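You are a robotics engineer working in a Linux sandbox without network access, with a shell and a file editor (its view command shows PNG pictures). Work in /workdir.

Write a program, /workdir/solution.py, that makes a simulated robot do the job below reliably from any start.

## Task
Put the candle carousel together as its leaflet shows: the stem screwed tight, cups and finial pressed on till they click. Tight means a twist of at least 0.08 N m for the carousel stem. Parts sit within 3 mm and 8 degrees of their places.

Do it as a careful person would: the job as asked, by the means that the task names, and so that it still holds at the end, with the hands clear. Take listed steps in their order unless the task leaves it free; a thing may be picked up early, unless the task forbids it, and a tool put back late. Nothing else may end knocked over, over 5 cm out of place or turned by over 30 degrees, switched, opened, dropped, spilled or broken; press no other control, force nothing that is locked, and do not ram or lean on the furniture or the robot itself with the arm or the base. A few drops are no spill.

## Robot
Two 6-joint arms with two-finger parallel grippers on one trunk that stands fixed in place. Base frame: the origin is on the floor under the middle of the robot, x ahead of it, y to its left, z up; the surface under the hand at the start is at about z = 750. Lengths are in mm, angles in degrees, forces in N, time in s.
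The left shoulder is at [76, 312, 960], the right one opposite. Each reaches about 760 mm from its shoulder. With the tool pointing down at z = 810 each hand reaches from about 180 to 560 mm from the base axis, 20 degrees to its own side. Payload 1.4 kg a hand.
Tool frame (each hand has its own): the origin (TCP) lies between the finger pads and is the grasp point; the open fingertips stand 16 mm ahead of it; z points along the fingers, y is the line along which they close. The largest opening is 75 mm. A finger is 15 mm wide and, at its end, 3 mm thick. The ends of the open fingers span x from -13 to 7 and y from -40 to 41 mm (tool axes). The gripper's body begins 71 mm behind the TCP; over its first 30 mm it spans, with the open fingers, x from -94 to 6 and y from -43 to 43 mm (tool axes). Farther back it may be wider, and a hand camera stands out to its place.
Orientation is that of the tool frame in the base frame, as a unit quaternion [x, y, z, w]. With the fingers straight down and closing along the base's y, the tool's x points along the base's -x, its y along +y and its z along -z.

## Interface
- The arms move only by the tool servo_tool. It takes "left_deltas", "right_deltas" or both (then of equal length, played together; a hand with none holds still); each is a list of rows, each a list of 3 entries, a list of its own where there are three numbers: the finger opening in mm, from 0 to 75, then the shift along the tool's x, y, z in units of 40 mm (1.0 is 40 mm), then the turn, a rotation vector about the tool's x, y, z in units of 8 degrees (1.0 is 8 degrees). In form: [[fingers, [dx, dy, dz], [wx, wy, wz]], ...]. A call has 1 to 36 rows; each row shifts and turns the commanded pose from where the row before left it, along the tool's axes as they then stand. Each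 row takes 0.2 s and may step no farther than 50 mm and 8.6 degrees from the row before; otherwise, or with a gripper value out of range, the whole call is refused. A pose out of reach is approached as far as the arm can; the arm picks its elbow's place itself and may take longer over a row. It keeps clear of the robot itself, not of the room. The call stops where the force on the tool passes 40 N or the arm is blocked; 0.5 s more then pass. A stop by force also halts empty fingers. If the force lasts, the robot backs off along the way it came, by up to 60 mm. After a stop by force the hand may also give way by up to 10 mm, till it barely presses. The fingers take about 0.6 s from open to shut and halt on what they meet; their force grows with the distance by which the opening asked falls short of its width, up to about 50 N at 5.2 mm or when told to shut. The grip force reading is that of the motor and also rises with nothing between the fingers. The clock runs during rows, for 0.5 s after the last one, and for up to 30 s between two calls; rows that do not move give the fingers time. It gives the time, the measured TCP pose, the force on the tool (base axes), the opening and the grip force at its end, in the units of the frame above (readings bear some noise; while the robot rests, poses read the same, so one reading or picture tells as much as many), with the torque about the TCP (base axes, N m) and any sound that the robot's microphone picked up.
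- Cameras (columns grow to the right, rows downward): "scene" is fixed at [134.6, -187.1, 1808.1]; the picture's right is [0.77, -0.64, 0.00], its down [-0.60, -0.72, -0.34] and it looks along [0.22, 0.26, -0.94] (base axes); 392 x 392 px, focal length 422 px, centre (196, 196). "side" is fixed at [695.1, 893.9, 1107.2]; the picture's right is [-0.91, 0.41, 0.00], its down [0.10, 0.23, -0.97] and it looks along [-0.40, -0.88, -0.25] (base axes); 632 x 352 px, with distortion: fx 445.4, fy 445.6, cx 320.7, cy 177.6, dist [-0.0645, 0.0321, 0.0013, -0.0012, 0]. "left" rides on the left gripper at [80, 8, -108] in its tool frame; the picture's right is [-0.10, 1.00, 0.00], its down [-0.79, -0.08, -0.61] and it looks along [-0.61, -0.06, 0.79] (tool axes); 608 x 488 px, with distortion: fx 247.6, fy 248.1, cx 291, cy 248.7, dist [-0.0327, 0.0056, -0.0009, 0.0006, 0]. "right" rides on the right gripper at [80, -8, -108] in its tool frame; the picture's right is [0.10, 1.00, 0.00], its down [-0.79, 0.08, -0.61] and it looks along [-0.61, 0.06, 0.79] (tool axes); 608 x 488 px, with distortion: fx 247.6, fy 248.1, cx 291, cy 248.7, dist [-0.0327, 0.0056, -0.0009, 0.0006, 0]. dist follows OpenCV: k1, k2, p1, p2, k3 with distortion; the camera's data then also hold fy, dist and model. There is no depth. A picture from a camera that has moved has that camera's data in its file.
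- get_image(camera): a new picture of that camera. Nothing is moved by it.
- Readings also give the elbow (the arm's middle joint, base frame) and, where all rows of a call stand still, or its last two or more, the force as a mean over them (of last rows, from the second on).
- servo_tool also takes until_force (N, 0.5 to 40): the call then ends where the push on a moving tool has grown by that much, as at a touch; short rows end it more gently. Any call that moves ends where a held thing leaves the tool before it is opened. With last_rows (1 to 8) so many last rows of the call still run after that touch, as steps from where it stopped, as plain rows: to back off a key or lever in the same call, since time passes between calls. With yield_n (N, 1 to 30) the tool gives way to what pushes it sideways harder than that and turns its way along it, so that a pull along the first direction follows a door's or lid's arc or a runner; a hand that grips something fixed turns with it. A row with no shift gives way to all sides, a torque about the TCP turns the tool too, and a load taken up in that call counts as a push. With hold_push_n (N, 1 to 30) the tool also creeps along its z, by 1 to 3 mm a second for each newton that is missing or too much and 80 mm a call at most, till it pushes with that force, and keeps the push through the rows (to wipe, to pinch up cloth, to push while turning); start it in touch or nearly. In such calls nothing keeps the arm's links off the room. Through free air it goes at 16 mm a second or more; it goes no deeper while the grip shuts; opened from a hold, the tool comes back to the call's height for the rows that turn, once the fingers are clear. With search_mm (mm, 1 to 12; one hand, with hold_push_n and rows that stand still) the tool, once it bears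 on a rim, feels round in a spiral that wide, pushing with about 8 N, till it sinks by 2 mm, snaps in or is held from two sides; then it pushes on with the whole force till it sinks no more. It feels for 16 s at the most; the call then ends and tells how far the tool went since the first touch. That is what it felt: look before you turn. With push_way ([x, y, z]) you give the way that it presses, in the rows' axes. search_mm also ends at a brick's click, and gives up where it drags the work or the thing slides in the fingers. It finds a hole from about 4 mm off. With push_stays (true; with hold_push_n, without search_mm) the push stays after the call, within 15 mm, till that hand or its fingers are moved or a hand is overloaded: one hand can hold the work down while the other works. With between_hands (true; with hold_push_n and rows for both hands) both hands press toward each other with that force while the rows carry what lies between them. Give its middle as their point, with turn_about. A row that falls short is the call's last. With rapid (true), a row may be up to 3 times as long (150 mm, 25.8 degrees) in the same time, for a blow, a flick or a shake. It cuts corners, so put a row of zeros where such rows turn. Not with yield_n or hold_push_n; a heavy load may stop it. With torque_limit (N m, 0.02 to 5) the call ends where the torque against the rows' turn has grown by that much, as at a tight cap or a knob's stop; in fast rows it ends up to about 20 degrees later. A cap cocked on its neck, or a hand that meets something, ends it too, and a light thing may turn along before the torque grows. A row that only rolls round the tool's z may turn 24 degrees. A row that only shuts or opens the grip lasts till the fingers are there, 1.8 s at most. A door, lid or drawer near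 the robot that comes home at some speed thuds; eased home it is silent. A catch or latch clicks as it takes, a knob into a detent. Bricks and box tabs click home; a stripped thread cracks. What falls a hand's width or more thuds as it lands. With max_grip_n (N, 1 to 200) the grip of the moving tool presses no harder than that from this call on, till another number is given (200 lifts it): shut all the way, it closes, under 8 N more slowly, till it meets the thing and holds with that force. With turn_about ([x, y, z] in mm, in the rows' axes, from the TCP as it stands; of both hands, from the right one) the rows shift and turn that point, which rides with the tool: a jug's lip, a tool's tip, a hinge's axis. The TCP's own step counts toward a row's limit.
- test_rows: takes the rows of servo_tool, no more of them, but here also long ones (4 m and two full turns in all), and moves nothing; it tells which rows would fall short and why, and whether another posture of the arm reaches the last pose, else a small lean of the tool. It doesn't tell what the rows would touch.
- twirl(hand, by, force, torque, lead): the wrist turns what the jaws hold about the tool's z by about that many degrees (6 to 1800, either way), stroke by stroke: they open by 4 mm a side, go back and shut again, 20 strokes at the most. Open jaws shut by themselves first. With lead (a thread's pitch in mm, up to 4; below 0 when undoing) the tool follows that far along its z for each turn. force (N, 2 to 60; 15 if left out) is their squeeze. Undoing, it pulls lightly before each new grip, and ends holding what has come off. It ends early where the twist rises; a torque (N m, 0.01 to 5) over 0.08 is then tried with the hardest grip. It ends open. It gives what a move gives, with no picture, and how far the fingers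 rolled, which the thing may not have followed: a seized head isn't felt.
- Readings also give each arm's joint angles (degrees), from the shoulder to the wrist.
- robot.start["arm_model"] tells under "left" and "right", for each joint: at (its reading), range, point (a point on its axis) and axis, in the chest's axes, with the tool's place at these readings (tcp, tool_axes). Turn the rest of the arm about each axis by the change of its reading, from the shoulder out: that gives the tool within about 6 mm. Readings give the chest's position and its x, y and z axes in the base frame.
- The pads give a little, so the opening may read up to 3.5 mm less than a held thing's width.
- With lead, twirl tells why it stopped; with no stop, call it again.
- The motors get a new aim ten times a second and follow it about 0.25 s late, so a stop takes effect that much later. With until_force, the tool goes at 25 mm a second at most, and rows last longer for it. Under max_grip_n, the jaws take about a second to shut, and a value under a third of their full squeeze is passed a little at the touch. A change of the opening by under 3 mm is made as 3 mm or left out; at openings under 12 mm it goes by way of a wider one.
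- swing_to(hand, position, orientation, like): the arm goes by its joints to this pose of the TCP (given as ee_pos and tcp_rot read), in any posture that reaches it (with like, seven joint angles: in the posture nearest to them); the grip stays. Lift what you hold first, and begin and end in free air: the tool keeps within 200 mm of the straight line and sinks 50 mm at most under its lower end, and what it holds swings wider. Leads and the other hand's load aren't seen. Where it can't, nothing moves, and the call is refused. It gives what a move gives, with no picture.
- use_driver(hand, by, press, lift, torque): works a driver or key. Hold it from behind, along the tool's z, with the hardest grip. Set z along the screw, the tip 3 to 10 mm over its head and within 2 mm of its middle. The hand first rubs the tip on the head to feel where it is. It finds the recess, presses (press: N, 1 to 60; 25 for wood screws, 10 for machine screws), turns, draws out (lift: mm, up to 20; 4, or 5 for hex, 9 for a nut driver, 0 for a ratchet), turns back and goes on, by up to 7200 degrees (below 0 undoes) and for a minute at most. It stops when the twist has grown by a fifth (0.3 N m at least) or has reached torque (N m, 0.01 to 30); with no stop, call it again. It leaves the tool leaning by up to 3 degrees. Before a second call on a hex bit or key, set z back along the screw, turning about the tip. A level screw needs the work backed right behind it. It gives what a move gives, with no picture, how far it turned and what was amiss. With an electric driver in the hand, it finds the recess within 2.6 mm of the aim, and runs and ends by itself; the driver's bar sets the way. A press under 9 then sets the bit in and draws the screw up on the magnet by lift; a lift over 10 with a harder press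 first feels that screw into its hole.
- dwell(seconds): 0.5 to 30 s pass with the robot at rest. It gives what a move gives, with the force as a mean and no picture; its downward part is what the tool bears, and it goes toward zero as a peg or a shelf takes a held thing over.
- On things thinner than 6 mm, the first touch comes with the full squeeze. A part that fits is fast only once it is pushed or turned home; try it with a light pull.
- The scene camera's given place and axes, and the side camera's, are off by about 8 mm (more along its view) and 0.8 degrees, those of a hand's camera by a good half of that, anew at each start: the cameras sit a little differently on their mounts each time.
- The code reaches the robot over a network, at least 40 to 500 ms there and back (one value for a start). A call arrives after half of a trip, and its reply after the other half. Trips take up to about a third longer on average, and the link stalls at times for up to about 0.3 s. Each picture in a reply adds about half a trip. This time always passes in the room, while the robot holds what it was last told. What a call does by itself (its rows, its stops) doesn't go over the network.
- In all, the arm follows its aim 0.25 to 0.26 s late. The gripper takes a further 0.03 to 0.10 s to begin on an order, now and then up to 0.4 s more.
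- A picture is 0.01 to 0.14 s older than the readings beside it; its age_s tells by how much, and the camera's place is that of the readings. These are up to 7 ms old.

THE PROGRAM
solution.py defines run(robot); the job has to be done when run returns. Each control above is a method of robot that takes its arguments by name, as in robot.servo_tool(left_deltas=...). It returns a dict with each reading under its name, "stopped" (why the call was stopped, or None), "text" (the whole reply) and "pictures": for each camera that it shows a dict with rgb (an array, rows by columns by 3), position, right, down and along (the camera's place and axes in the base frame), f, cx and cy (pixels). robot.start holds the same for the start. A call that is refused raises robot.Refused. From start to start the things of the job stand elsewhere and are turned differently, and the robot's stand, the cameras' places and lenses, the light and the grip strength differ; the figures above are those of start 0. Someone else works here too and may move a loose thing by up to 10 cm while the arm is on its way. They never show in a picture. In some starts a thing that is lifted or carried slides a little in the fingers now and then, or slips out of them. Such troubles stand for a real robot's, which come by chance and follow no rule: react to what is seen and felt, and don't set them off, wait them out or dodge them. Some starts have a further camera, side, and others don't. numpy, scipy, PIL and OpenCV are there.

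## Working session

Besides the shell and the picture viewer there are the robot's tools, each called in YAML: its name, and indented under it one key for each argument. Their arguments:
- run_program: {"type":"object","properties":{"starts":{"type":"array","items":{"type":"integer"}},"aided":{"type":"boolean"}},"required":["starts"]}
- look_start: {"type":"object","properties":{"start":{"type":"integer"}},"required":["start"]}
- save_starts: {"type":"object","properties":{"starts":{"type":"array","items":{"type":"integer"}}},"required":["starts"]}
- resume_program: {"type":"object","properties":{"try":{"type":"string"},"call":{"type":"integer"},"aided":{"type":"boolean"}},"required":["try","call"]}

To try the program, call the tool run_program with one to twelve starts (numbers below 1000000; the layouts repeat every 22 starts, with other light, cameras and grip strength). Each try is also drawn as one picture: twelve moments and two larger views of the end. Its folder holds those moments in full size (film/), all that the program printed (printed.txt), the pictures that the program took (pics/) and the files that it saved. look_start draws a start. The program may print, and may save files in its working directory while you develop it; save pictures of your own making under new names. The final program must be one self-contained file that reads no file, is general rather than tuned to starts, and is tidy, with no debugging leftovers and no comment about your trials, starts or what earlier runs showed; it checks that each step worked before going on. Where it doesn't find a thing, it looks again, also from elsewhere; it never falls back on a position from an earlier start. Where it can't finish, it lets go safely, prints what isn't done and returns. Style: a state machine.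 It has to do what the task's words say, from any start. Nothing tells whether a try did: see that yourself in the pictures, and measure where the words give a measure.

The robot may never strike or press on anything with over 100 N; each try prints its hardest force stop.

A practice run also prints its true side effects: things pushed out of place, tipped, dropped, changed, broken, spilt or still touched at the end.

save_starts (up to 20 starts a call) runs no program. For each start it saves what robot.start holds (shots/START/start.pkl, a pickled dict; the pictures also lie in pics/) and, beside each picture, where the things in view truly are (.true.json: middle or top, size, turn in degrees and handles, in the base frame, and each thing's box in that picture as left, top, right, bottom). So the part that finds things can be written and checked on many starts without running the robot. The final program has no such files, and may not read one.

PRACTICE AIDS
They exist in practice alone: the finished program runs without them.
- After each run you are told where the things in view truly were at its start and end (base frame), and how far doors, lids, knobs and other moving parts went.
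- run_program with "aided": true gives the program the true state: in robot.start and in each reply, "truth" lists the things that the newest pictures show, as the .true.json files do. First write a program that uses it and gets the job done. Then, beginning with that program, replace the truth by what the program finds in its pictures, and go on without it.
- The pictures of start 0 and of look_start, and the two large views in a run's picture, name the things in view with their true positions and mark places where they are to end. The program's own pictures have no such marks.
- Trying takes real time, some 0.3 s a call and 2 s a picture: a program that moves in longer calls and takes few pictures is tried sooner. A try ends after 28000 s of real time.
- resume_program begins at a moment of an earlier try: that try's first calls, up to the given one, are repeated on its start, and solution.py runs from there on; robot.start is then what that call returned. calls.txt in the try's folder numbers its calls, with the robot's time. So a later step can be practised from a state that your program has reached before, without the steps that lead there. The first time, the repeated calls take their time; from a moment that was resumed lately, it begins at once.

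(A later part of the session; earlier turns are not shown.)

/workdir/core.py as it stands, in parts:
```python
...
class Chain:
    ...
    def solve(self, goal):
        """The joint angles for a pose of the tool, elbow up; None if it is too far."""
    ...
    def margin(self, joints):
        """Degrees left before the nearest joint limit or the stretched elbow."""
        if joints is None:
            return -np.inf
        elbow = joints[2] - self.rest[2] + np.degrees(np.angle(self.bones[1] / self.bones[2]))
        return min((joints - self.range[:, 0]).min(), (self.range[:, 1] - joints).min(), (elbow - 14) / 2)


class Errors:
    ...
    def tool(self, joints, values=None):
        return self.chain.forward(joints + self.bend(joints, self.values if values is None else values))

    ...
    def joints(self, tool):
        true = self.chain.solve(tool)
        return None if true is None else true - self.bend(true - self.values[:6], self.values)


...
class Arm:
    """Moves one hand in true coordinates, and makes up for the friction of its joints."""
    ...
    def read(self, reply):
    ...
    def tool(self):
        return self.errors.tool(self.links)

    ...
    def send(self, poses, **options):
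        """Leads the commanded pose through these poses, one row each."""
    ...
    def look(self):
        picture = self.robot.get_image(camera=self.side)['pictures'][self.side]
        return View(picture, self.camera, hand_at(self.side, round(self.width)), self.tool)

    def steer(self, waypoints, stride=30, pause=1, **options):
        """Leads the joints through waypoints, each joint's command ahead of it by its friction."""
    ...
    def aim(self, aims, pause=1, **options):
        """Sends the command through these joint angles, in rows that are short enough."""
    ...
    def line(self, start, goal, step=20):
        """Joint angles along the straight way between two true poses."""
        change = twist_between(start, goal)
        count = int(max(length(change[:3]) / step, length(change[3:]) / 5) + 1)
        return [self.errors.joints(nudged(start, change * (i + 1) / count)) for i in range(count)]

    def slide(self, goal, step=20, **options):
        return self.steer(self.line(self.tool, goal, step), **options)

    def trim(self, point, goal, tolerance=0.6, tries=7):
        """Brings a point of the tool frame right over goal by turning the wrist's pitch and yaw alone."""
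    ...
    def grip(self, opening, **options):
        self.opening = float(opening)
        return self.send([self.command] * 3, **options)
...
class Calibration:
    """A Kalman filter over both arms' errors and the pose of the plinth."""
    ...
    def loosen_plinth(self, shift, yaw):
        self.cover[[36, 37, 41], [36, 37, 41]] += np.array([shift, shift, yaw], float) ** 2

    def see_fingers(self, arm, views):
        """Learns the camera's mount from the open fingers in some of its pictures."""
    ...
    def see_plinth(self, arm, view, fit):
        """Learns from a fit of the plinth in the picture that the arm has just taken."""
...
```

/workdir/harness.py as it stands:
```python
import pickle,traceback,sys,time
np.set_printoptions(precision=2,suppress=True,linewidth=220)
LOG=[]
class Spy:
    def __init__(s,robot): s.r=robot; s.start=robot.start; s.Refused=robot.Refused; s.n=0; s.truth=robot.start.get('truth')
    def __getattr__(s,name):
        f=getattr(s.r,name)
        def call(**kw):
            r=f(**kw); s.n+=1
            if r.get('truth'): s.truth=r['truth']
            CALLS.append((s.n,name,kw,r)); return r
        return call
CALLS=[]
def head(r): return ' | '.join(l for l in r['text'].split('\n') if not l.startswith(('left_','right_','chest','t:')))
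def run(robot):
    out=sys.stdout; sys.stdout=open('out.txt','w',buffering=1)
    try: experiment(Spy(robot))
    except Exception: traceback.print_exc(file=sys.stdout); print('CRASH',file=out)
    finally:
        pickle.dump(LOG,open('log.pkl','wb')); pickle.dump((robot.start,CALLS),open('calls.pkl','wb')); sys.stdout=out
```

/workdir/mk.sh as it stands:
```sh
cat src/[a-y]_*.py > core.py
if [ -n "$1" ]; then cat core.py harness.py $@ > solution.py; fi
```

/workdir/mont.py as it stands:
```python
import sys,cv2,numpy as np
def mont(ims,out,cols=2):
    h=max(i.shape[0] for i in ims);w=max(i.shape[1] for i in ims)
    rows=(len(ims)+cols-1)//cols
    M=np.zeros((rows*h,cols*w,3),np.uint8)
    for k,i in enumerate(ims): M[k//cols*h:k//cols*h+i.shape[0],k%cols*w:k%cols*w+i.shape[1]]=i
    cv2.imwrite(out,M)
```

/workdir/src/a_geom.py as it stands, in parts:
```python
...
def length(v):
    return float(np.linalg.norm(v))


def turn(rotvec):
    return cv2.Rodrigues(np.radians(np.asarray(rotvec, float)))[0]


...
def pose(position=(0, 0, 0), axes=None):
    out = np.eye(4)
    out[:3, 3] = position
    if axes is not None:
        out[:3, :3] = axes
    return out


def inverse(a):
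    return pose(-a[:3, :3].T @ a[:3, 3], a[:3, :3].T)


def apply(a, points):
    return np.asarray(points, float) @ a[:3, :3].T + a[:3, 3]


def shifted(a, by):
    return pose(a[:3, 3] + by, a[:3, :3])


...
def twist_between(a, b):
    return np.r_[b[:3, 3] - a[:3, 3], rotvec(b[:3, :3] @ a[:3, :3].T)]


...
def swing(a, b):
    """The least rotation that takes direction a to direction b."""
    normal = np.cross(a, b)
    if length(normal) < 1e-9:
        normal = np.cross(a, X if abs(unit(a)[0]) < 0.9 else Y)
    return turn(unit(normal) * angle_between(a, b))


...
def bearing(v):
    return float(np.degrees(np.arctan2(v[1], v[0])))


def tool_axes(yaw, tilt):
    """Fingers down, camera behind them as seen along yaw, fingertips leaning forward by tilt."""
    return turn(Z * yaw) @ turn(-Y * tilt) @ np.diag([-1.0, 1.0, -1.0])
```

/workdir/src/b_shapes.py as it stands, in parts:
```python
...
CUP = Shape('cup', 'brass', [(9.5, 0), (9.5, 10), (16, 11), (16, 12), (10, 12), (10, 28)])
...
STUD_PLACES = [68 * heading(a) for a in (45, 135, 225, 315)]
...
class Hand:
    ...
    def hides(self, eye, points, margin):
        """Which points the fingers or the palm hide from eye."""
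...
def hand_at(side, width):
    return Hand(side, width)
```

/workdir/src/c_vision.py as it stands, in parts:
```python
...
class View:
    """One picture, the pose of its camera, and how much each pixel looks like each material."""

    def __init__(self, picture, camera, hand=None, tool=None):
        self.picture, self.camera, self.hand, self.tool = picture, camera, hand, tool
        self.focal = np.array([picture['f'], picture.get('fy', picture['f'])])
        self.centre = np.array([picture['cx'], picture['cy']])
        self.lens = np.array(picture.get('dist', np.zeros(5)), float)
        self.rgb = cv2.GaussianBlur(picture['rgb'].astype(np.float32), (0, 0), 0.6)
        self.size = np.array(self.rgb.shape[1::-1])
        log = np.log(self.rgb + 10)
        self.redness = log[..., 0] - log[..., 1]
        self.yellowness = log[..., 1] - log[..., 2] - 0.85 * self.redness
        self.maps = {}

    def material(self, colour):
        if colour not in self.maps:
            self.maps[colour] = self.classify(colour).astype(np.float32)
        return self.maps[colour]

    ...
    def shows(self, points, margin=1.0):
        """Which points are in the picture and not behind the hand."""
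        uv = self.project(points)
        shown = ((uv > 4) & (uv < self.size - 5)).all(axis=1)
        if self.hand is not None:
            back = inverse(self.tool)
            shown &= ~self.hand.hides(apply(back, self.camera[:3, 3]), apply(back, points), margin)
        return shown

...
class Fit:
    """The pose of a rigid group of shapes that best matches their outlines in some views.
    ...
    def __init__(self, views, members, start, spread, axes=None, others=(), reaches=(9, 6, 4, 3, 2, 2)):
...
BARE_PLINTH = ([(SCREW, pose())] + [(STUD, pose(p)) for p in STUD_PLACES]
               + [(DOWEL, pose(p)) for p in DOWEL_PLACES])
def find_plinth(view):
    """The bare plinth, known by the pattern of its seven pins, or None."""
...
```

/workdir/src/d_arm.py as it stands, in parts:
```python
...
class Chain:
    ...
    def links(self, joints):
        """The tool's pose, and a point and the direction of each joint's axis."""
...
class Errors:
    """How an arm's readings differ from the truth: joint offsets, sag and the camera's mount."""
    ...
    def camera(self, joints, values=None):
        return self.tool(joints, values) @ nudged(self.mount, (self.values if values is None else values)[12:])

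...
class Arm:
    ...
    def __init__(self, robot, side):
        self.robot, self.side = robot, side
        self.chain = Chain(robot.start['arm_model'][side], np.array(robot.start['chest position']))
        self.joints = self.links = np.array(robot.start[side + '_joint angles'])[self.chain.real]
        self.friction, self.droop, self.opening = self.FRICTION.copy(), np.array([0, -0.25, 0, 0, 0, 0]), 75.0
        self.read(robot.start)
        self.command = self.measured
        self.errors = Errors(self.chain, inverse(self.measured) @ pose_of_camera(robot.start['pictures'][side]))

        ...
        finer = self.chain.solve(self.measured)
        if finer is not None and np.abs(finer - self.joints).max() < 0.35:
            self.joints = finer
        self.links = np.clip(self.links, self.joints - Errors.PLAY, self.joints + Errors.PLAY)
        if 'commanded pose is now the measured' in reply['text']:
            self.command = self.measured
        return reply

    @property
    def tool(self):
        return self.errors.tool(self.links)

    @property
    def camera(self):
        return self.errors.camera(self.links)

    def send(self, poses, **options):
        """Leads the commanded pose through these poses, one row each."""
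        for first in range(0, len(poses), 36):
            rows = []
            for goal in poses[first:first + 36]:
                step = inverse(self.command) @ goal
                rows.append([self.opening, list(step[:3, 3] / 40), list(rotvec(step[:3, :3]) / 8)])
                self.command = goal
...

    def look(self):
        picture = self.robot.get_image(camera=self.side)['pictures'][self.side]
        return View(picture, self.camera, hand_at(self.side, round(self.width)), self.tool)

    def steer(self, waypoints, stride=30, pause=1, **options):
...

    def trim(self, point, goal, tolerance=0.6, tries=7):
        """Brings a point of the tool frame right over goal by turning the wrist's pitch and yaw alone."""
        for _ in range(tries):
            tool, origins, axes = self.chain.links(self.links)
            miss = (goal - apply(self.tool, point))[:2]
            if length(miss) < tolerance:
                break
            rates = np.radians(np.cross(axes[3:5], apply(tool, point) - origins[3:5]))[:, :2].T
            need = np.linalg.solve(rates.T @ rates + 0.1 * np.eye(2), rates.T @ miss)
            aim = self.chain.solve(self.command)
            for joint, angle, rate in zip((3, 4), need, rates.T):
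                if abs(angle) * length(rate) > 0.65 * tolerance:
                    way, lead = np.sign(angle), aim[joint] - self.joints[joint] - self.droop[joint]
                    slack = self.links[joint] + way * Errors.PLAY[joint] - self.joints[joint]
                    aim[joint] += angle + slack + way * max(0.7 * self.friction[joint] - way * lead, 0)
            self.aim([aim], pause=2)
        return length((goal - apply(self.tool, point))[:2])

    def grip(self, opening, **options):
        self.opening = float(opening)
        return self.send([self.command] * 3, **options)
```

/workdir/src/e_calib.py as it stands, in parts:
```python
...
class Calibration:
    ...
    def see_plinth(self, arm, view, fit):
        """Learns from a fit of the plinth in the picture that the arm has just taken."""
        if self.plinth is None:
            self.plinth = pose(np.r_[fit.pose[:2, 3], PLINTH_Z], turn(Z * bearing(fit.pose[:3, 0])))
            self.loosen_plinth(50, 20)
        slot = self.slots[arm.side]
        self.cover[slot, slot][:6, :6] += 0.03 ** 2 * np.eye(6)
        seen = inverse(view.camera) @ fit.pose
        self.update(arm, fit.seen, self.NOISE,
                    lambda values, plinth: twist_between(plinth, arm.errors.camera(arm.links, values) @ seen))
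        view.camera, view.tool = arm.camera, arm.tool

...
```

```bash
cd /workdir && cat > xlib.py <<'E'
def truth(robot,name,near=None):
    T=[t for t in robot.truth if name in t['name'] and 'board' not in t['name']]
    if not T: return None
    return min(T,key=lambda t:length(np.array(t['centre'])[:len(near)]-near)) if near is not None else T[0]
def brief(t): return None if t is None else (t['centre'],t['yaw'],t['tilt'])
def grasp(point,yaw,tilt,ahead=0):
    R=tool_axes(yaw,tilt); return pose(np.array(point,float)-R[:,2]*ahead,R)
def viewpose(target,yaw,tilt,pt=(25,0,110)):
    R=tool_axes(yaw,tilt); return pose(np.array(target,float)-R@np.array(pt,float),R)
def go(a,goal,up=960):
    t=a.tool; top=lambda p:shifted(p,[0,0,max(up-p[2,3],0)])
    W=a.line(t,top(t))+[a.errors.joints(top(goal))]+a.line(top(goal),goal)
    r=a.steer([w for w in W if w is not None])
    if r['stopped']: print('STOP',r['stopped'])
def park(a):
    go(a,pose([270,(1 if a.side=='left' else -1)*400,980],tool_axes(0,0)))
def plinth_look(C,a,members=BARE_PLINTH):
    v=a.look()
    if C.plinth is None: f=find_plinth(v); st=f.pose
    else:
        f=Fit([v],members,C.plinth,[15,15,15,3,3,3],reaches=(12,8,5,3,2)); st=f.pose
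        if f.match<0.5:
            f=find_plinth(v); st=f.pose
            if st[:3,0]@C.plinth[:3,0]<0: st=st@pose(axes=turn(Z*180))
    f=Fit([v],members,st,[30,30,30,10,10,10],reaches=(3,2,1.5))
    print(' plinth',round(f.match,2),None if C.plinth is None else twist_between(C.plinth,f.pose))
    C.see_plinth(a,v,f); return v
def setup(robot,sides=('left','right')):
    A={h:Arm(robot,h) for h in('left','right')}; C=Calibration(list(A.values()))
    c=np.r_[truth(robot,'plinth')['centre'][:2],770]
    for a in A.values(): park(a)
    for h in sides:
        a=A[h]; sg=1 if h=='left' else -1; b=bearing(c-a.chain.origins[0]); V=[]
        for yaw,tilt,pt in((b-sg*40,15,(25,0,130)),(b,35,(10,0,110)),(b+sg*45,10,(25,0,150))):
            for extra in range(0,40,5):
                g=viewpose(c,yaw+(b-yaw)*extra/80,tilt+extra,pt)
                if a.chain.margin(a.errors.joints(g))>5: break
            go(a,g,930); V.append(plinth_look(C,a))
        print('fingers',C.see_fingers(a,V),a.errors.values[:6],a.errors.values[12:]); park(a)
    print('plinth',C.plinth[:3,3],c)
    return A,C
def pick(robot,a,shape,name,near,height,yaw,tilt,ahead,opening,floor=766,force=None):
    t=truth(robot,name,near); foot=np.r_[t['centre'][:2],floor]
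    g=grasp(foot+Z*height,yaw,tilt,ahead); a.opening=opening
    go(a,shifted(g,-g[:3,2]*45+Z*15)); v=a.look()
    f=Fit([v],[(shape,pose())],pose(foot),[10,10,.5,.3,.3,.01],reaches=(16,12,8,5,3,2,2))
    print(name,'seen',f.pose[:3,3],round(f.match,2),'truth',foot)
    g=grasp(f.pose[:3,3]+Z*height,yaw,tilt,ahead); P=np.array([0,0,ahead])
    a.slide(shifted(g,Z*12)); print(' slide err',twist_between(shifted(g,Z*12),a.tool))
    a.trim(P,apply(g,P),1.0); a.slide(g,step=4); print(' slide err',twist_between(g,a.tool))
    n=robot.n; a.trim(P,apply(g,P),0.8); print(' trimmed',robot.n-n,twist_between(g,a.tool))
    r=a.grip(0,**({'max_grip_n':force} if force else {})); print(' width',a.width,r[a.side+'_gripper_force'],head(r))
    held=inverse(a.tool)@f.pose
    a.slide(shifted(a.tool,Z*40)); v=a.look()
    f=Fit([v],[(shape,pose())],a.tool@held,[2,2,2,3,3,3],reaches=(5,3,2,2)); print(' in hand',twist_between(a.tool@held,f.pose),round(f.match,2),brief(truth(robot,name,a.tool[:3,3])))
    return held
def inhand(a,v,shape,held):
    f=Fit([v],[(shape,pose())],a.tool@held,[1.5,1.5,1.5,2,2,2],reaches=(5,3,2,2)); print(' in hand',twist_between(a.tool@held,f.pose),round(f.match,2))
    return inverse(a.tool)@f.pose
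def holding(held,foot,yaw,tilt):
    R=tool_axes(yaw,tilt); R=swing(R@held[:3,2],Z)@R
    return pose(np.array(foot,float)-R@held[:3,3],R)
def report(robot,a,name,held,local=None):
    t=truth(robot,name,apply(a.tool,held[:3,3])); p=truth(robot,'plinth')
    rel=None if t is None or p is None else np.array(t['centre'])-p['centre']
    print('  ..',name,brief(t),'rel',rel,'plinth',brief(p),'foot',apply(a.tool,held[:3,3]),'F',a.reply[a.side+'_wrist_force'],'T',a.reply[a.side+'_ft_torque'],head(a.reply),a.reply['stopped'])
E
cat > x2.py <<'E'
def experiment(robot):
    A,C=setup(robot); a=A['left']
    for k,(near,stud,off) in enumerate((((507,210),0,0),((427,270),1,2.0),((403,188),2,3.5))):
        held=pick(robot,a,CUP,'cup',near,21,-15,15,8,45)
        places=sorted([apply(C.plinth,p) for p in STUD_PLACES],key=lambda p:-p[1]-p[0]*.1)
        local=apply(inverse(C.plinth),places[stud]); yaw=-35
        g=holding(held,places[stud]+Z*22,yaw,15); go(a,g,900)
        v=plinth_look(C,a); held=inhand(a,v,CUP,held)
        goal=apply(C.plinth,local)+Y*off; print('stud rel',goal-C.plinth[:3,3])
        a.slide(holding(held,goal+Z*9,yaw,15),step=4); n=robot.n; print(' trim',a.trim(held[:3,3],goal),robot.n-n); a.look(); report(robot,a,'cup',held)
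        down=a.tool[:3,:3].T@-Z
        if k==0:
            for i in range(6):
                a.slide(shifted(a.tool,-Z*3),step=1.5); report(robot,a,'cup',held)
            a.look(); report(robot,a,'cup',held)
            a.send([a.command]*10,hold_push_n=25,push_way=list(down)); a.look(); report(robot,a,'cup',held)
        else:
            a.send([a.command]*5,hold_push_n=25,push_way=list(down),search_mm=5); a.look(); report(robot,a,'cup',held)
        a.read(robot.dwell(seconds=1)); report(robot,a,'cup',held)
        a.grip(40); report(robot,a,'cup',held)
        a.command=a.measured; a.slide(shifted(a.tool,Z*50)); a.look(); report(robot,a,'cup',held)
        g=a.measured; a.read(robot.swing_to(hand=a.side,position=list(g[:3,3]),orientation=list(Rotation.from_matrix(g[:3,:3]).as_quat()))); print('resync',twist_between(a.command,g)); a.command=g
        C.loosen_plinth(3,2)
    park(a)
E
sh mk.sh xlib.py x2.py
```

```text
(no output)
```

run_program:
  starts: [0]
  aided: true

```text
start 0: the program ran to its end; ended at 207 s after 84 calls; force stops 0; side effects: cc cup0 is still touched; picture: runs/012_start0/film.png
truly, at the start (base frame, mm): carousel plinth middle [484.0, 50.0, 766.0], turned -90.0 degrees; carousel candle middle [422.0, 325.0, 798.0], turned 90.0 degrees; carousel candle middle [512.0, 325.0, 798.0], turned 90.0 degrees; carousel candle middle [422.0, 375.0, 798.0], turned 90.0 degrees; carousel candle middle [512.0, 375.0, 798.0], turned 90.0 degrees; wooden fir tree middle [331.0, -255.0, 763.0], turned -90.0 degrees; wooden fir tree middle [427.0, -225.0, 795.0], turned -90.0 degrees; vane wheel middle [467.0, -145.0, 776.0], turned -90.0 degrees; candle cup middle [403.0, 188.0, 780.0], turned 44.0 degrees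; candle cup middle [507.0, 210.0, 780.0], turned 90.0 degrees; candle cup middle [427.0, 270.0, 780.0], turned 90.0 degrees; candle cup middle [507.0, 270.0, 780.0], turned 90.0 degrees; carousel stem middle [427.0, -275.0, 836.0], turned -90.0 degrees; finial middle [586.0, -259.0, 758.0], turned 179.0 degrees; blue gym shorts middle [370.0, 748.0, 785.0], its own corners (two of the hem, then the upper outer ends) [[401.0, 791.0, 755.0], [303.0, 771.0, 755.0], [304.0, 809.0, 774.0], [380.0, 858.0, 756.0]], the middle of its top edge [284.0, 746.0, 807.0], 21% lying open; candle board middle [467.0, 295.0, 767.0], turned 0.0 degrees
truly, at the end (base frame, mm): carousel plinth middle [485.0, 50.0, 766.0], turned -90.0 degrees; carousel candle middle [422.0, 325.0, 798.0], turned 90.0 degrees; carousel candle middle [512.0, 325.0, 798.0], turned 90.0 degrees; carousel candle middle [422.0, 375.0, 798.0], turned 90.0 degrees; carousel candle middle [512.0, 375.0, 798.0], turned 90.0 degrees; wooden fir tree middle [331.0, -255.0, 763.0], turned -90.0 degrees; wooden fir tree middle [427.0, -225.0, 795.0], turned -90.0 degrees; vane wheel middle [467.0, -145.0, 776.0], turned -90.0 degrees; candle cup middle [400.0, 189.0, 885.0], turned 48.0 degrees; candle cup middle [509.0, 209.0, 780.0], turned 87.0 degrees; candle cup middle [384.0, 96.0, 765.0], turned -94.0 degrees; candle cup middle [507.0, 270.0, 780.0], turned 90.0 degrees; carousel stem middle [427.0, -275.0, 836.0], turned -90.0 degrees; finial middle [586.0, -259.0, 758.0], turned 179.0 degrees; candle board middle [467.0, 295.0, 767.0], turned 0.0 degrees; trimmings board middle [467.0, -195.0, 762.0], turned -180.0 degrees
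CRASH
```

```bash
cd /workdir && cat $(ls -d runs/*|tail -1)/out.txt | cut -c1-520
```

```text
 plinth 0.83 None
 plinth 0.83 [-4.62 -1.46 -3.84  1.75  0.47  0.48]
 plinth 0.82 [ 1.44 -0.32  0.05 -0.02 -0.1   0.04]
fingers True [-0.15 -0.   -0.86 -2.13  0.02  1.64] [-2.25  1.18  4.92 -0.01 -0.19 -0.11]
 plinth 0.75 [-19.69   0.59 -13.28  -1.8    4.46   1.8 ]
 plinth 0.88 [ 6.7  -0.15 -2.34 -1.23  0.18 -0.16]
 plinth 0.87 [ 2.32 -1.25  0.7  -0.01  0.23  0.08]
fingers True [ 0.64 -0.65 -0.94 -3.59  1.19  1.41] [ 9.06 -4.98 -7.14 -0.1  -0.01  0.09]
plinth [501.89  54.75 769.97] [484.  50. 770.]
cup seen [503.43 217.29 765.98] 0.13 truth [507. 210. 766.]
 slide err [-0.41  0.49 -0.74  0.07  0.06 -0.34]
 slide err [-0.28  0.92 -0.42  0.21  0.05  0.45]
 trimmed 3 [ 0.43 -0.42 -2.45 -0.26 -0.32  0.47]
 width 0.0 38.7 left joints allow a turn about the tool's z of: [110.0, -120.0]
 in hand [-0.54  0.22 -0.52 -0.34 -0.31 -0.  ] 0.03 ([509.0, 209.0, 780.0], 87.0, 0)
 plinth 0.88 [-2.83  2.32 -1.02 -0.09  0.4  -0.18]
 in hand [0. 0. 0. 0. 0. 0.] 0.0
stud rel [47.   49.15 -0.02]
 trim 0.34340557262489096 0
  .. cup ([509.0, 209.0, 780.0], 87.0, 0) rel [ 25. 159.  14.] plinth ([484.0, 50.0, 766.0], -90.0, 0) foot [546.47 104.55 778.28] F [1.9, -1.0, -0.3] T [-0.02, 0.03, -0.02] left joints allow a turn about the tool's z of: [100.0, -140.0] None
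  .. cup ([509.0, 209.0, 780.0], 87.0, 0) rel [ 25. 159.  14.] plinth ([484.0, 50.0, 766.0], -90.0, 0) foot [547.13 105.17 773.78] F [-3.6, 0.7, 0.6] T [-0.03, 0.02, 0.02] left joints allow a turn about the tool's z of: [100.0, -140.0] None
  .. cup ([509.0, 209.0, 780.0], 87.0, 0) rel [ 25. 159.  14.] plinth ([484.0, 50.0, 766.0], -90.0, 0) foot [546.84 105.31 771.18] F [-0.8, 0.7, 0.2] T [0.01, 0.04, 0.04] left joints allow a turn about the tool's z of: [100.0, -140.0] None
  .. cup ([509.0, 209.0, 780.0], 87.0, 0) rel [ 25. 159.  14.] plinth ([484.0, 50.0, 766.0], -90.0, 0) foot [548.21 104.86 770.63] F [0.5, 0.1, 1.7] T [0.01, 0.07, 0.04] left joints allow a turn about the tool's z of: [100.0, -140.0] None
  .. cup ([509.0, 209.0, 780.0], 87.0, 0) rel [ 25. 159.  14.] plinth ([484.0, 50.0, 766.0], -90.0, 0) foot [548.99 104.61 770.56] F [-0.4, -0.7, -0.2] T [-0.05, 0.05, 0.01] left joints allow a turn about the tool's z of: [100.0, -140.0] None
  .. cup ([509.0, 209.0, 780.0], 87.0, 0) rel [ 25. 159.  14.] plinth ([484.0, 50.0, 766.0], -90.0, 0) foot [548.48 105.   765.87] F [0.7, -0.7, 1.3] T [0.01, 0.05, -0.01] left joints allow a turn about the tool's z of: [100.0, -140.0] None
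  .. cup ([509.0, 209.0, 780.0], 87.0, 0) rel [ 25. 159.  14.] plinth ([484.0, 50.0, 766.0], -90.0, 0) foot [548.72 104.98 763.9 ] F [1.0, -1.6, 3.6] T [0.0, 0.02, 0.03] left joints allow a turn about the tool's z of: [100.0, -140.0] None
  .. cup ([509.0, 209.0, 780.0], 87.0, 0) rel [ 25. 159.  14.] plinth ([484.0, 50.0, 766.0], -90.0, 0) foot [548.72 104.98 763.9 ] F [1.0, -1.6, 3.6] T [0.0, 0.02, 0.03] left joints allow a turn about the tool's z of: [100.0, -140.0] None
  .. cup ([509.0, 209.0, 780.0], 87.0, 0) rel [ 25. 159.  14.] plinth ([484.0, 50.0, 766.0], -90.0, 0) foot [548.78 105.27 761.87] F [-3.6, 0.3, 20.2] T [0.03, 0.06, -0.03] left joints allow a turn about the tool's z of: [100.0, -140.0] None
  .. cup ([509.0, 209.0, 780.0], 87.0, 0) rel [ 25. 159.  14.] plinth ([484.0, 50.0, 766.0], -90.0, 0) foot [549.04 105.17 761.89] F [-3.3, 0.7, 20.2] T [0.03, 0.1, 0.0]  None
  .. cup ([509.0, 209.0, 780.0], 87.0, 0) rel [ 25. 159.  14.] plinth ([484.0, 50.0, 766.0], -90.0, 0) foot [559.1  118.37 762.95] F [-3.3, 3.4, 18.8] T [-0.31, 0.29, -0.07] left joints allow a turn about the tool's z of: [100.0, -140.0] None
  .. cup ([509.0, 209.0, 780.0], 87.0, 0) rel [ 25. 159.  14.] plinth ([484.0, 50.0, 766.0], -90.0, 0) foot [559.95 118.17 765.67] F [-0.1, 1.5, 1.7] T [-0.06, -0.03, -0.01] left joints allow a turn about the tool's z of: [100.0, -140.0] None
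resync [ -2.53   1.2  -65.39   0.6    1.47   0.01]
cup seen [439.95 275.08 765.95] 0.91 truth [427. 270. 766.]
 slide err [-1.55 -0.71 -0.51 -0.21  0.29 -0.  ]
 slide err [-0.15  0.35  0.38 -0.02 -0.09 -0.02]
 trimmed 0 [-0.15  0.35  0.38 -0.02 -0.09 -0.02]
 width 17.0 50.1 left joints allow a turn about the tool's z of: [110.0, -130.0]
 in hand [-0.48  0.73  0.24 -0.61  1.02  0.  ] 0.91 ([426.0, 270.0, 821.0], 92.0, 1)
 plinth 0.76 [ 2.1   0.54  0.16 -0.01 -0.08  0.02]
 in hand [-0.07  0.86  0.13 -0.31  0.43  0.  ] 0.88
stud rel [-49.15  48.99   0.02]
 trim 0.5369125845537701 2
  .. cup ([437.0, 102.0, 792.0], 73.0, 1) rel [-47.  52.  26.] plinth ([484.0, 50.0, 766.0], -90.0, 0) foot [451.46 105.22 778.17] F [0.4, -0.6, 1.5] T [0.04, 0.02, 0.07] left joints allow a turn about the tool's z of: [110.0, -130.0] None
  .. cup ([437.0, 101.0, 791.0], 73.0, 4) rel [-48.  51.  25.] plinth ([485.0, 50.0, 766.0], -90.0, 0) foot [452.26 104.82 775.94] F [1.6, -0.6, 6.9] T [-0.03, -0.03, 0.03] left joints allow a turn about the tool's z of: [110.0, -130.0] | the left tool went since the first touch: [-0.7, -0.1, -0.3] None
  .. cup ([437.0, 101.0, 791.0], 73.0, 4) rel [-48.  51.  25.] plinth ([485.0, 50.0, 766.0], -90.0, 0) foot [452.08 104.67 775.94] F [1.2, -1.9, 7.2] T [-0.04, 0.0, 0.03]  None
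  .. cup ([385.0, 97.0, 765.0], -92.0, 57) rel [-100.   47.   -1.] plinth ([485.0, 50.0, 766.0], -90.0, 0) foot [440.86 110.44 768.53] F [0.3, -0.7, 0.8] T [0.01, -0.05, 0.03] left joints allow a turn about the tool's z of: [110.0, -130.0] None
  .. cup ([384.0, 96.0, 765.0], -94.0, 56) rel [-101.   46.   -1.] plinth ([485.0, 50.0, 766.0], -90.0, 0) foot [432.63 115.11 808.77] F [-0.7, 0.3, -0.8] T [-0.01, -0.03, 0.03] left joints allow a turn about the tool's z of: [110.0, -130.0] None
resync [-11.49   6.63 -24.22   1.89   3.53  -0.07]
cup seen [417.69 191.34 766.17] 0.95 truth [403. 188. 766.]
 slide err [-1.6  -0.02 -1.01  0.06  0.38 -0.13]
 slide err [-0.51  1.52 -0.36  0.29  0.14  0.44]
 trimmed 1 [ 0.28  0.14 -1.39 -0.13 -0.05  0.41]
 width 17.0 49.8 left joints allow a turn about the tool's z of: [120.0, -120.0]
 in hand [-1.04  0.46 -0.02 -0.23  1.01  0.  ] 0.93 ([402.0, 188.0, 820.0], 47.0, 0)
 plinth 0.77 [ 2.32 -2.18 -0.65 -0.22 -0.18 -0.27]
 in hand [-0.23  0.34 -0.45  0.52  0.41 -0.  ] 0.9
stud rel [ 48.99 -43.66  -0.02]
Traceback (most recent call last):
  File "solution.py", line 690, in run
    try: experiment(Spy(robot))
         ~~~~~~~~~~^^^^^^^^^^^^
  File "solution.py", line 769, in experiment
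    a.slide(holding(held,goal+Z*9,yaw,15),step=4); n=robot.n; print(' trim',a.trim(held[:3,3],goal),robot.n-n); a.look(); report(robot,a,'cup',held)
    ~~~~~~~^^^^^^^^^^^^^^^^^^^^^^^^^^^^^^^^^^^^^^
  File "solution.py", line 596, in slide
    return self.steer(self.line(self.tool, goal, step), **options)
           ~~~~~~~~~~^^^^^^^^^^^^^^^^^^^^^^^^^^^^^^^^^^^^^^^^^^^^^
  File "solution.py", line 567, in steer
    shift = length(self.chain.forward(joints)[:3, 3] - self.chain.forward(last)[:3, 3])
                   ~~~~~~~~~~~~~~~~~~^^^^^^^^
  File "solution.py", line 452, in forward
    return self.links(joints)[0]
           ~~~~~~~~~~^^^^^^^^
  File "solution.py", line 444, in links
    for origin, axis, angle in zip(self.origins, self.axes, joints - self.rest):
                                                            ~~~~~~~^~~~~~~~~~~
TypeError: unsupported operand type(s) for -: 'NoneType' and 'float'
```

```bash
cd /workdir && cat > calls.py <<'E'
import pickle,sys,glob,numpy as np,cv2
from mont import mont
def load(run=None):
    d=sorted(glob.glob('runs/*'))[-1] if run is None else glob.glob(f'runs/{run}*')[0]
    return pickle.load(open(d+'/calls.pkl','rb'))
def pics(C): return [(n,kw['camera'],r['pictures'][kw['camera']]) for n,name,kw,r in C if name=='get_image']
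def crop(p,half=110,size=400,c=(300,245)):
    im=np.ascontiguousarray(p['rgb'][::-1,::-1,::-1]); k=size/(2*half)
    return cv2.warpAffine(im,np.array([[k,0,size/2-k*c[0]],[0,k,size/2-k*c[1]]]),(size,size),flags=cv2.INTER_CUBIC)
def sheet(C,ns,out='v1.png',cols=3,**kw):
    ims=[]
    for n,c,p in pics(C):
        if n in ns: im=crop(p,**kw); cv2.putText(im,str(n),(5,20),0,.7,(255,255,255),2); ims.append(im)
    mont(ims,out,cols)
E
python - <<'E'
from calls import *
s,C=load()
print([n for n,c,p in pics(C)])
for n,name,kw,r in C:
    if 'search_mm' in kw or 'hold_push_n' in kw: print(n,r['t']-C[n-2][3].get('t',C[n-3][3].get('t')),[l for l in r['text'].split('\n') if not l.startswith(('right','chest'))])
P=[n for n,c,p in pics(C)]
sheet(C,P[12:18],half=80)
E
```

```text
[4, 6, 9, 14, 16, 18, 22, 30, 32, 34, 41, 43, 47, 51, 58, 60, 64, 66, 70, 73, 82, 84]
42 3.3000000000000114 ['t: 118.9', 'left_ee_pos: [534.1, 104.9, 789.2]', 'left_tcp_rot: [0.326, 0.937, -0.036, 0.118]', 'left_wrist_force: [-3.6, 0.3, 20.2]', 'left_mean force: [-0.86, -0.23, 14.8]', 'left_ft_torque: [0.03, 0.06, -0.03]', 'left_width: 0.0', 'left_gripper_force: 38.7', 'left_joint angles: [22.6, 60.7, 0.0, 55.9, 49.5, 86.8, -15.3]', 'left_elbow: [290.9, 203.9, 1088.9]', "left joints allow a turn about the tool's z of: [100.0, -140.0]"]
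65 18.299999999999983 ['t: 175.7', 'left_ee_pos: [436.6, 106.6, 802.7]', 'left_tcp_rot: [0.325, 0.935, -0.037, 0.136]', 'left_wrist_force: [1.6, -0.6, 6.9]', 'left_mean force: [-0.87, 0.64, 8.67]', 'left_ft_torque: [-0.03, -0.03, 0.03]', 'left_width: 17.0', 'left_gripper_force: 50.2', 'left_joint angles: [27.5, 37.0, 0.0, 96.5, 30.3, 88.1, -10.6]', 'left_elbow: [219.1, 217.2, 1170.9]', "left joints allow a turn about the tool's z of: [110.0, -130.0]", 'the left tool went since the first touch: [-0.7, -0.1, -0.3]']
```

View /workdir/v1.png

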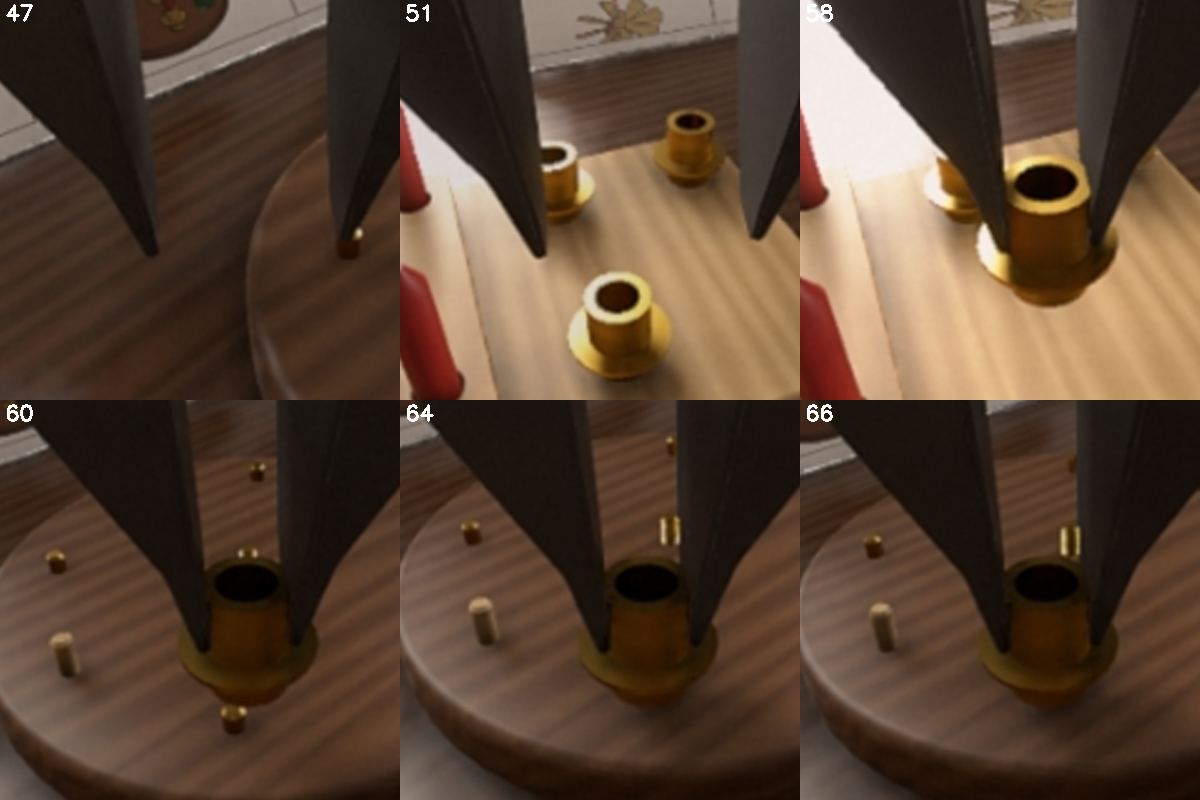

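```bash
cd /workdir && python - <<'E'
s=open('xlib.py').read()
s=s.replace("t=truth(robot,name,near); foot=np.r_[t['centre'][:2],floor]","t=truth(robot,name,near); foot=np.r_[t['centre'][:2],floor]+robot.shift")
s=s.replace("    print('plinth',C.plinth[:3,3],c)\n","    print('plinth',C.plinth[:3,3],c); robot.shift=(C.plinth[:3,3]-c)*[1,1,0]\n")
s=s.replace("""if not l.startswith(('left_',""","""if not l.startswith(('left joints','right joints','left_',""")
s=s.replace("""    C.see_plinth(a,v,f); return v""","""    C.see_plinth(a,v,f)
    f=Fit([v],members,C.plinth,[1.5,1.5,1.5,.5,.5,.5],reaches=(2,1.5)); v.camera=C.plinth@inverse(f.pose)@v.camera; v.tool=C.plinth@inverse(f.pose)@v.tool
    return v""")
s+='''
def sideview(b,target,yaw,tilt=40,pt=(0,0,75)):
    go(b,viewpose(target,yaw,tilt,pt),900)
def resync(a):
    g=a.measured; a.read(a.robot.swing_to(hand=a.side,position=list(g[:3,3]),orientation=list(Rotation.from_matrix(g[:3,:3]).as_quat()))); a.command=g
'''
open('xlib.py','w').write(s)
s=open('harness.py').read()
s=s.replace("(('left_',","(('left joints','right joints','left_',")
open('harness.py','w').write(s)
E
cat > x3.py <<'E'
def experiment(robot):
    A,C=setup(robot); a=A['left']; b=A['right']
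    held=pick(robot,a,CUP,'cup',(427,270),21,-15,15,8,45)
    places=sorted([apply(C.plinth,p) for p in STUD_PLACES],key=lambda p:p[0]-p[1])
    local=apply(inverse(C.plinth),places[0]); yaw=-50
    go(a,holding(held,places[0]+Z*22,yaw,15),900)
    sideview(b,places[0]+Z*20,55,42,(-10,0,130))
    def measure(tag):
        v=plinth_look(C,a); w=plinth_look(C,b); goal=apply(C.plinth,local)
        f1=Fit([v],[(CUP,pose())],v.tool@held,[1.5,1.5,1.5,2,2,2],reaches=(5,3,2,2))
        w.hand,w.tool=v.hand,v.tool
        f=Fit([v,w],[(CUP,pose())],f1.pose,[3,3,3,3,3,3],reaches=(5,3,2,2))
        print(tag,robot.n,'kin',(v.tool@held)[:3,3]-goal,'own',f1.pose[:3,3]-goal,'both',f.pose[:3,3]-goal,f.pose[:2,2]*57,round(f.match,2))
        LOG.append((robot.n,v.camera,w.camera,v.tool,f.pose,C.plinth))
        return f.pose,goal,inverse(v.tool)@f.pose,a.tool[:3,3]-v.tool[:3,3]
    at,goal,held2,d=measure('hover')
    for off in((2,0),(0,1.5),(-1,0),(0,0)):
        tgt=goal+d+np.r_[off,0]
        a.slide(holding(held2,tgt+Z*12,yaw,15),step=4); a.slide(holding(held2,tgt+Z*9,yaw,15),step=1.5); a.trim(held2[:3,3],tgt,0.5)
        at,goal,held2,d=measure('low %s'%(off,)); tgt=goal+d+np.r_[off,0]; a.trim(held2[:3,3],tgt,0.5)
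        base=holding(held2,tgt,yaw,15)
        for z in(5,2,-1):
            a.slide(shifted(base,Z*z),step=1.5); print('   z',z,apply(a.tool,held2[:3,3])-goal-d,a.reply['left_wrist_force'],head(a.reply))
        at,goal,_,d=measure('down'); report(robot,a,'cup',held2)
        if off!=(0,0): a.slide(shifted(a.tool,Z*16),step=4)
    c0=a.command
    for z in list(range(8,90,8))+[60,40,20,0]:
        a.aim([a.chain.solve(shifted(c0,-Z*z))],pause=3); r=a.reply
        print('push',z,apply(a.tool,held2[:3,3])-goal-d,'dq',a.chain.solve(a.command)-a.joints,r['left_mean force'],r['left_ft_torque'],head(r))
        LOG.append(('push',a.chain.solve(a.command),a.joints,r['left_mean force'],r['left_ft_torque']))
    measure('pushed'); report(robot,a,'cup',held2)
    a.aim([a.joints+a.droop]); a.grip(40); a.slide(shifted(a.tool,Z*50)); a.look(); report(robot,a,'cup',held2)
    park(a); park(b)
E
sh mk.sh xlib.py x3.py
```

```text
(no output)
```

run_program:
  starts: [0]
  aided: true

```text
start 0: the program ran to its end; ended at 142 s after 59 calls; force stops 0; side effects: cc cup2 is still touched; picture: runs/013_start0/film.png
truly, at the start (base frame, mm): carousel plinth middle [484.0, 50.0, 766.0], turned -90.0 degrees; carousel candle middle [422.0, 325.0, 798.0], turned 90.0 degrees; carousel candle middle [512.0, 325.0, 798.0], turned 90.0 degrees; carousel candle middle [422.0, 375.0, 798.0], turned 90.0 degrees; carousel candle middle [512.0, 375.0, 798.0], turned 90.0 degrees; wooden fir tree middle [331.0, -255.0, 763.0], turned -90.0 degrees; wooden fir tree middle [427.0, -225.0, 795.0], turned -90.0 degrees; vane wheel middle [467.0, -145.0, 776.0], turned -90.0 degrees; candle cup middle [403.0, 188.0, 780.0], turned 44.0 degrees; candle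 cup middle [507.0, 210.0, 780.0], turned 90.0 degrees; candle cup middle [427.0, 270.0, 780.0], turned 90.0 degrees; candle cup middle [507.0, 270.0, 780.0], turned 90.0 degrees; carousel stem middle [427.0, -275.0, 836.0], turned -90.0 degrees; finial middle [586.0, -259.0, 758.0], turned 179.0 degrees; blue gym shorts middle [370.0, 748.0, 785.0], its own corners (two of the hem, then the upper outer ends) [[401.0, 791.0, 755.0], [303.0, 771.0, 755.0], [304.0, 809.0, 774.0], [380.0, 858.0, 756.0]], the middle of its top edge [284.0, 746.0, 807.0], 21% lying open; candle board middle [467.0, 295.0, 767.0], turned 0.0 degrees
truly, at the end (base frame, mm): carousel plinth middle [484.0, 50.0, 766.0], turned -90.0 degrees; carousel candle middle [422.0, 325.0, 798.0], turned 90.0 degrees; carousel candle middle [512.0, 325.0, 798.0], turned 90.0 degrees; carousel candle middle [422.0, 375.0, 798.0], turned 90.0 degrees; carousel candle middle [512.0, 375.0, 798.0], turned 90.0 degrees; wooden fir tree middle [331.0, -255.0, 763.0], turned -90.0 degrees; wooden fir tree middle [427.0, -225.0, 795.0], turned -90.0 degrees; vane wheel middle [467.0, -145.0, 776.0], turned -90.0 degrees; candle cup middle [403.0, 188.0, 780.0], turned 44.0 degrees; candle cup middle [507.0, 210.0, 780.0], turned 90.0 degrees; candle cup middle [435.0, 100.0, 791.0], turned 59.0 degrees; candle cup middle [507.0, 270.0, 780.0], turned 90.0 degrees; carousel stem middle [427.0, -275.0, 836.0], turned -90.0 degrees; finial middle [586.0, -259.0, 758.0], turned 179.0 degrees; candle board middle [467.0, 295.0, 767.0], turned 0.0 degrees; trimmings board middle [467.0, -195.0, 762.0], turned -180.0 degrees
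CRASH
```

```bash
cd /workdir && tail -n +10 $(ls -d runs/*|tail -1)/out.txt | grep -v "^ plinth" | cut -c1-300
```

```text
cup seen [443.82 275.75 766.08] 0.94 truth [445.   273.53 766.  ]
 slide err [-2.48 -0.32 -1.07  0.02  0.44 -0.37]
 slide err [-1.19 -0.08  0.41  0.09 -0.12 -0.02]
 trimmed 2 [-0.4  -0.36 -0.89  0.   -0.31  0.27]
 width 17.0 50.3 
 in hand [-1.5  -0.01 -0.08 -0.54  0.39 -0.  ] 0.93 ([423.0, 270.0, 820.0], 93.0, 1)
hover 33 kin [-3.31  1.68 21.18] own [-4.5   2.57 21.  ] both [-4.01  1.88 20.17] [-0.21  0.34] 0.91
low (2, 0) 39 kin [ 3.   -0.16 10.54] own [ 1.81  0.64 10.21] both [1.96 0.38 9.97] [-0.33 -0.03] 0.77
   z 5 [1.72 0.44 6.8 ] [-2.7, 1.0, -0.2] 
   z 2 [ 3.72 -0.58  6.57] [-3.3, 1.6, 1.0] 
   z -1 [ 3.53 -0.53  5.64] [-0.2, -0.1, 6.9] 
down 44 kin [ 5.09 -0.85  6.8 ] own [ 3.9  -0.05  6.51] both [3.82 0.07 6.58] [-0.48 -0.06] 0.79
  .. cup ([440.0, 97.0, 791.0], 59.0, 0) rel [-44.  47.  25.] plinth ([484.0, 50.0, 766.0], -90.0, 0) foot [456.52  98.72 775.75] F [-0.2, -0.1, 6.9] T [0.03, 0.07, -0.04]  None
low (0, 1.5) 49 kin [ 0.65  1.06 10.42] own [-0.6   1.9  10.08] both [-0.74  1.92 10.2 ] [ 0.85 -0.11] 0.87
   z 5 [-0.68  3.14  6.37] [2.9, -1.7, 1.1] 
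   z 2 [-0.86  2.6   6.28] [0.1, 0.5, 5.5] 
   z -1 [-0.88  2.4   6.18] [-0.2, 0.8, 7.2] 
Traceback (most recent call last):
  File "solution.py", line 690, in run
    try: experiment(Spy(robot))
         ~~~~~~~~~~^^^^^^^^^^^^
  File "solution.py", line 790, in experiment
    at,goal,_,d=measure('down'); report(robot,a,'cup',held2)
                ~~~~~~~^^^^^^^^
  File "solution.py", line 775, in measure
    v=plinth_look(C,a); w=plinth_look(C,b); goal=apply(C.plinth,local)
  File "solution.py", line 716, in plinth_look
    f=find_plinth(v); st=f.pose
                         ^^^^^^
AttributeError: 'NoneType' object has no attribute 'pose'
```

```bash
cd /workdir && python - <<'E'
s=open('src/c_vision.py').read()
s=s.replace("""    def __init__(self, picture, camera, hand=None, tool=None):
        self.picture, self.camera, self.hand, self.tool = picture, camera, hand, tool
""","""    def __init__(self, picture, camera, hands=()):
        self.picture, self.camera = picture, camera
        self.hands = [(hand, inverse(tool) @ camera) for hand, tool in hands]
""")
s=s.replace("""        if self.hand is not None:
            back = inverse(self.tool)
            shown &= ~self.hand.hides(apply(back, self.camera[:3, 3]), apply(back, points), margin)
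""","""        for hand, mount in self.hands:
            shown &= ~hand.hides(mount[:3, 3], apply(mount @ inverse(self.camera), points), margin)
""")
s=s.replace("""    def material(self, colour):""","""    @property
    def tool(self):
        return self.camera @ inverse(self.hands[0][1])

    def material(self, colour):""")
s=s.replace("not behind the hand.","not behind a hand.")
open('src/c_vision.py','w').write(s)
s=open('src/d_arm.py').read()
s=s.replace("""    def look(self):
        picture = self.robot.get_image(camera=self.side)['pictures'][self.side]
        return View(picture, self.camera, hand_at(self.side, round(self.width)), self.tool)
""","""    @property
    def hand(self):
        return hand_at(self.side, round(self.width))

    def look(self):
        picture = self.robot.get_image(camera=self.side)['pictures'][self.side]
        return View(picture, self.camera, [(arm.hand, arm.tool) for arm in (self, self.partner)])
""")
s=s.replace("self.robot, self.side = robot, side","self.robot, self.side, self.partner = robot, side, None")
i=s.index("    def trim("); j=s.index("    def grip(")
s=s[:i]+'''    def rates(self, point):
        """How far a point of the tool frame moves for one degree of each joint."""
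        tool, origins, axes = self.chain.links(self.links)
        return np.radians(np.cross(axes, apply(tool, point) - origins))

    def step(self, changes):
        """Turns some joints by small angles, {joint: degrees}, and leaves the others as they are."""
        aim = self.chain.solve(self.command)
        for joint, angle in changes.items():
            way, lead = np.sign(angle), aim[joint] - self.joints[joint] - self.droop[joint]
            slack = self.links[joint] + way * Errors.PLAY[joint] - self.joints[joint]
            aim[joint] += angle + slack + way * max(0.7 * self.friction[joint] - way * lead, 0)
        return self.aim([aim], pause=2)

    def trim(self, point, goal, tolerance=0.6, tries=8):
        """Turns the wrist till the shoulder alone would lower a point of the tool frame onto goal."""
        for left in range(tries, -1, -1):
            rates, miss = self.rates(point), goal - apply(self.tool, point)
            level = lambda v: (v - rates[1] * v[2] / rates[1, 2])[:2]
            wrist = np.array([level(rates[3]), level(rates[4])])
            if length(level(miss)) < tolerance or not left:
                return length(level(miss))
            need = np.linalg.solve(wrist @ wrist.T + 0.1 * np.eye(2), wrist @ level(miss))
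            self.step({joint: angle for joint, angle, rate in zip((3, 4), need, wrist)
                       if abs(angle) * length(rate) > 0.65 * tolerance})

    def lower(self, point, by):
        return self.step({1: -by / self.rates(point)[1, 2]})

'''+s[j:]
open('src/d_arm.py','w').write(s)
s=open('src/e_calib.py').read()
s=s.replace("view.camera, view.tool = arm.camera, arm.tool","view.camera = arm.camera")
open('src/e_calib.py','w').write(s)
s=open('xlib.py').read()
s=s.replace("; v.tool=C.plinth@inverse(f.pose)@v.tool","").replace("C=Calibration(list(A.values()))","C=Calibration(list(A.values())); A['left'].partner=A['right']; A['right'].partner=A['left']")
s=s.replace("def plinth_look(C,a,members=BARE_PLINTH):","def plinth_look(C,a,members=BARE_PLINTH,others=(),near=False):")
s=s.replace("""    else:
        f=Fit([v],members,C.plinth,[15""","""    elif near: st=Fit([v],members,C.plinth,[3,3,3,.7,.7,.7],others=others,reaches=(6,4,3)).pose
    else:
        f=Fit([v],members,C.plinth,[15""").replace("[30,30,30,10,10,10],reaches","[30,30,30,10,10,10] if not near else [5,5,5,2,2,2],others=others,reaches").replace("[1.5,1.5,1.5,.5,.5,.5],reaches","[1.5,1.5,1.5,.5,.5,.5],others=others,reaches")
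s=s.replace("a.trim(P,apply(g,P),1.0); a.slide(g,step=4)","a.slide(g,step=4)")
open('xlib.py','w').write(s)
s=open('x3.py').read()
s=s.replace("v=plinth_look(C,a); w=plinth_look(C,b); goal","o=[(CUP,a.tool@held)]; v=plinth_look(C,a,others=o,near=True); w=plinth_look(C,b,others=o,near=True); goal").replace("        w.hand,w.tool=v.hand,v.tool\n","")
i=s.index("    for off in"); j=s.index("    c0=a.command")
s=s[:i]+'''    for off in((0,2),(0,-1.5),(1.2,0),(-1.2,0),(0,0.8),(0,0)):
        tgt=goal+d+np.r_[off,0]
        a.slide(holding(held2,tgt+Z*16,yaw,15),step=4); a.slide(holding(held2,tgt+Z*11,yaw,15),step=1.5); a.trim(held2[:3,3],tgt+Z*6.3,0.6)
        at,goal,held2,d=measure('low %s'%(off,)); tgt=goal+d+np.r_[off,0]; n=robot.n; print('   trim',a.trim(held2[:3,3],tgt+Z*6.3,0.35),robot.n-n)
        for z in(3,3,3,3):
            a.lower(held2[:3,3],z); print('   z',z,apply(a.tool,held2[:3,3])-goal-d,a.reply['left_mean force'],head(a.reply))
        at,goal,_,d=measure('down')
        if off!=(0,0): a.slide(shifted(a.tool,Z*16),step=4)
'''+s[j:]
open('x3.py','w').write(s)
E
sh mk.sh xlib.py x3.py
```

```text
(no output)
```

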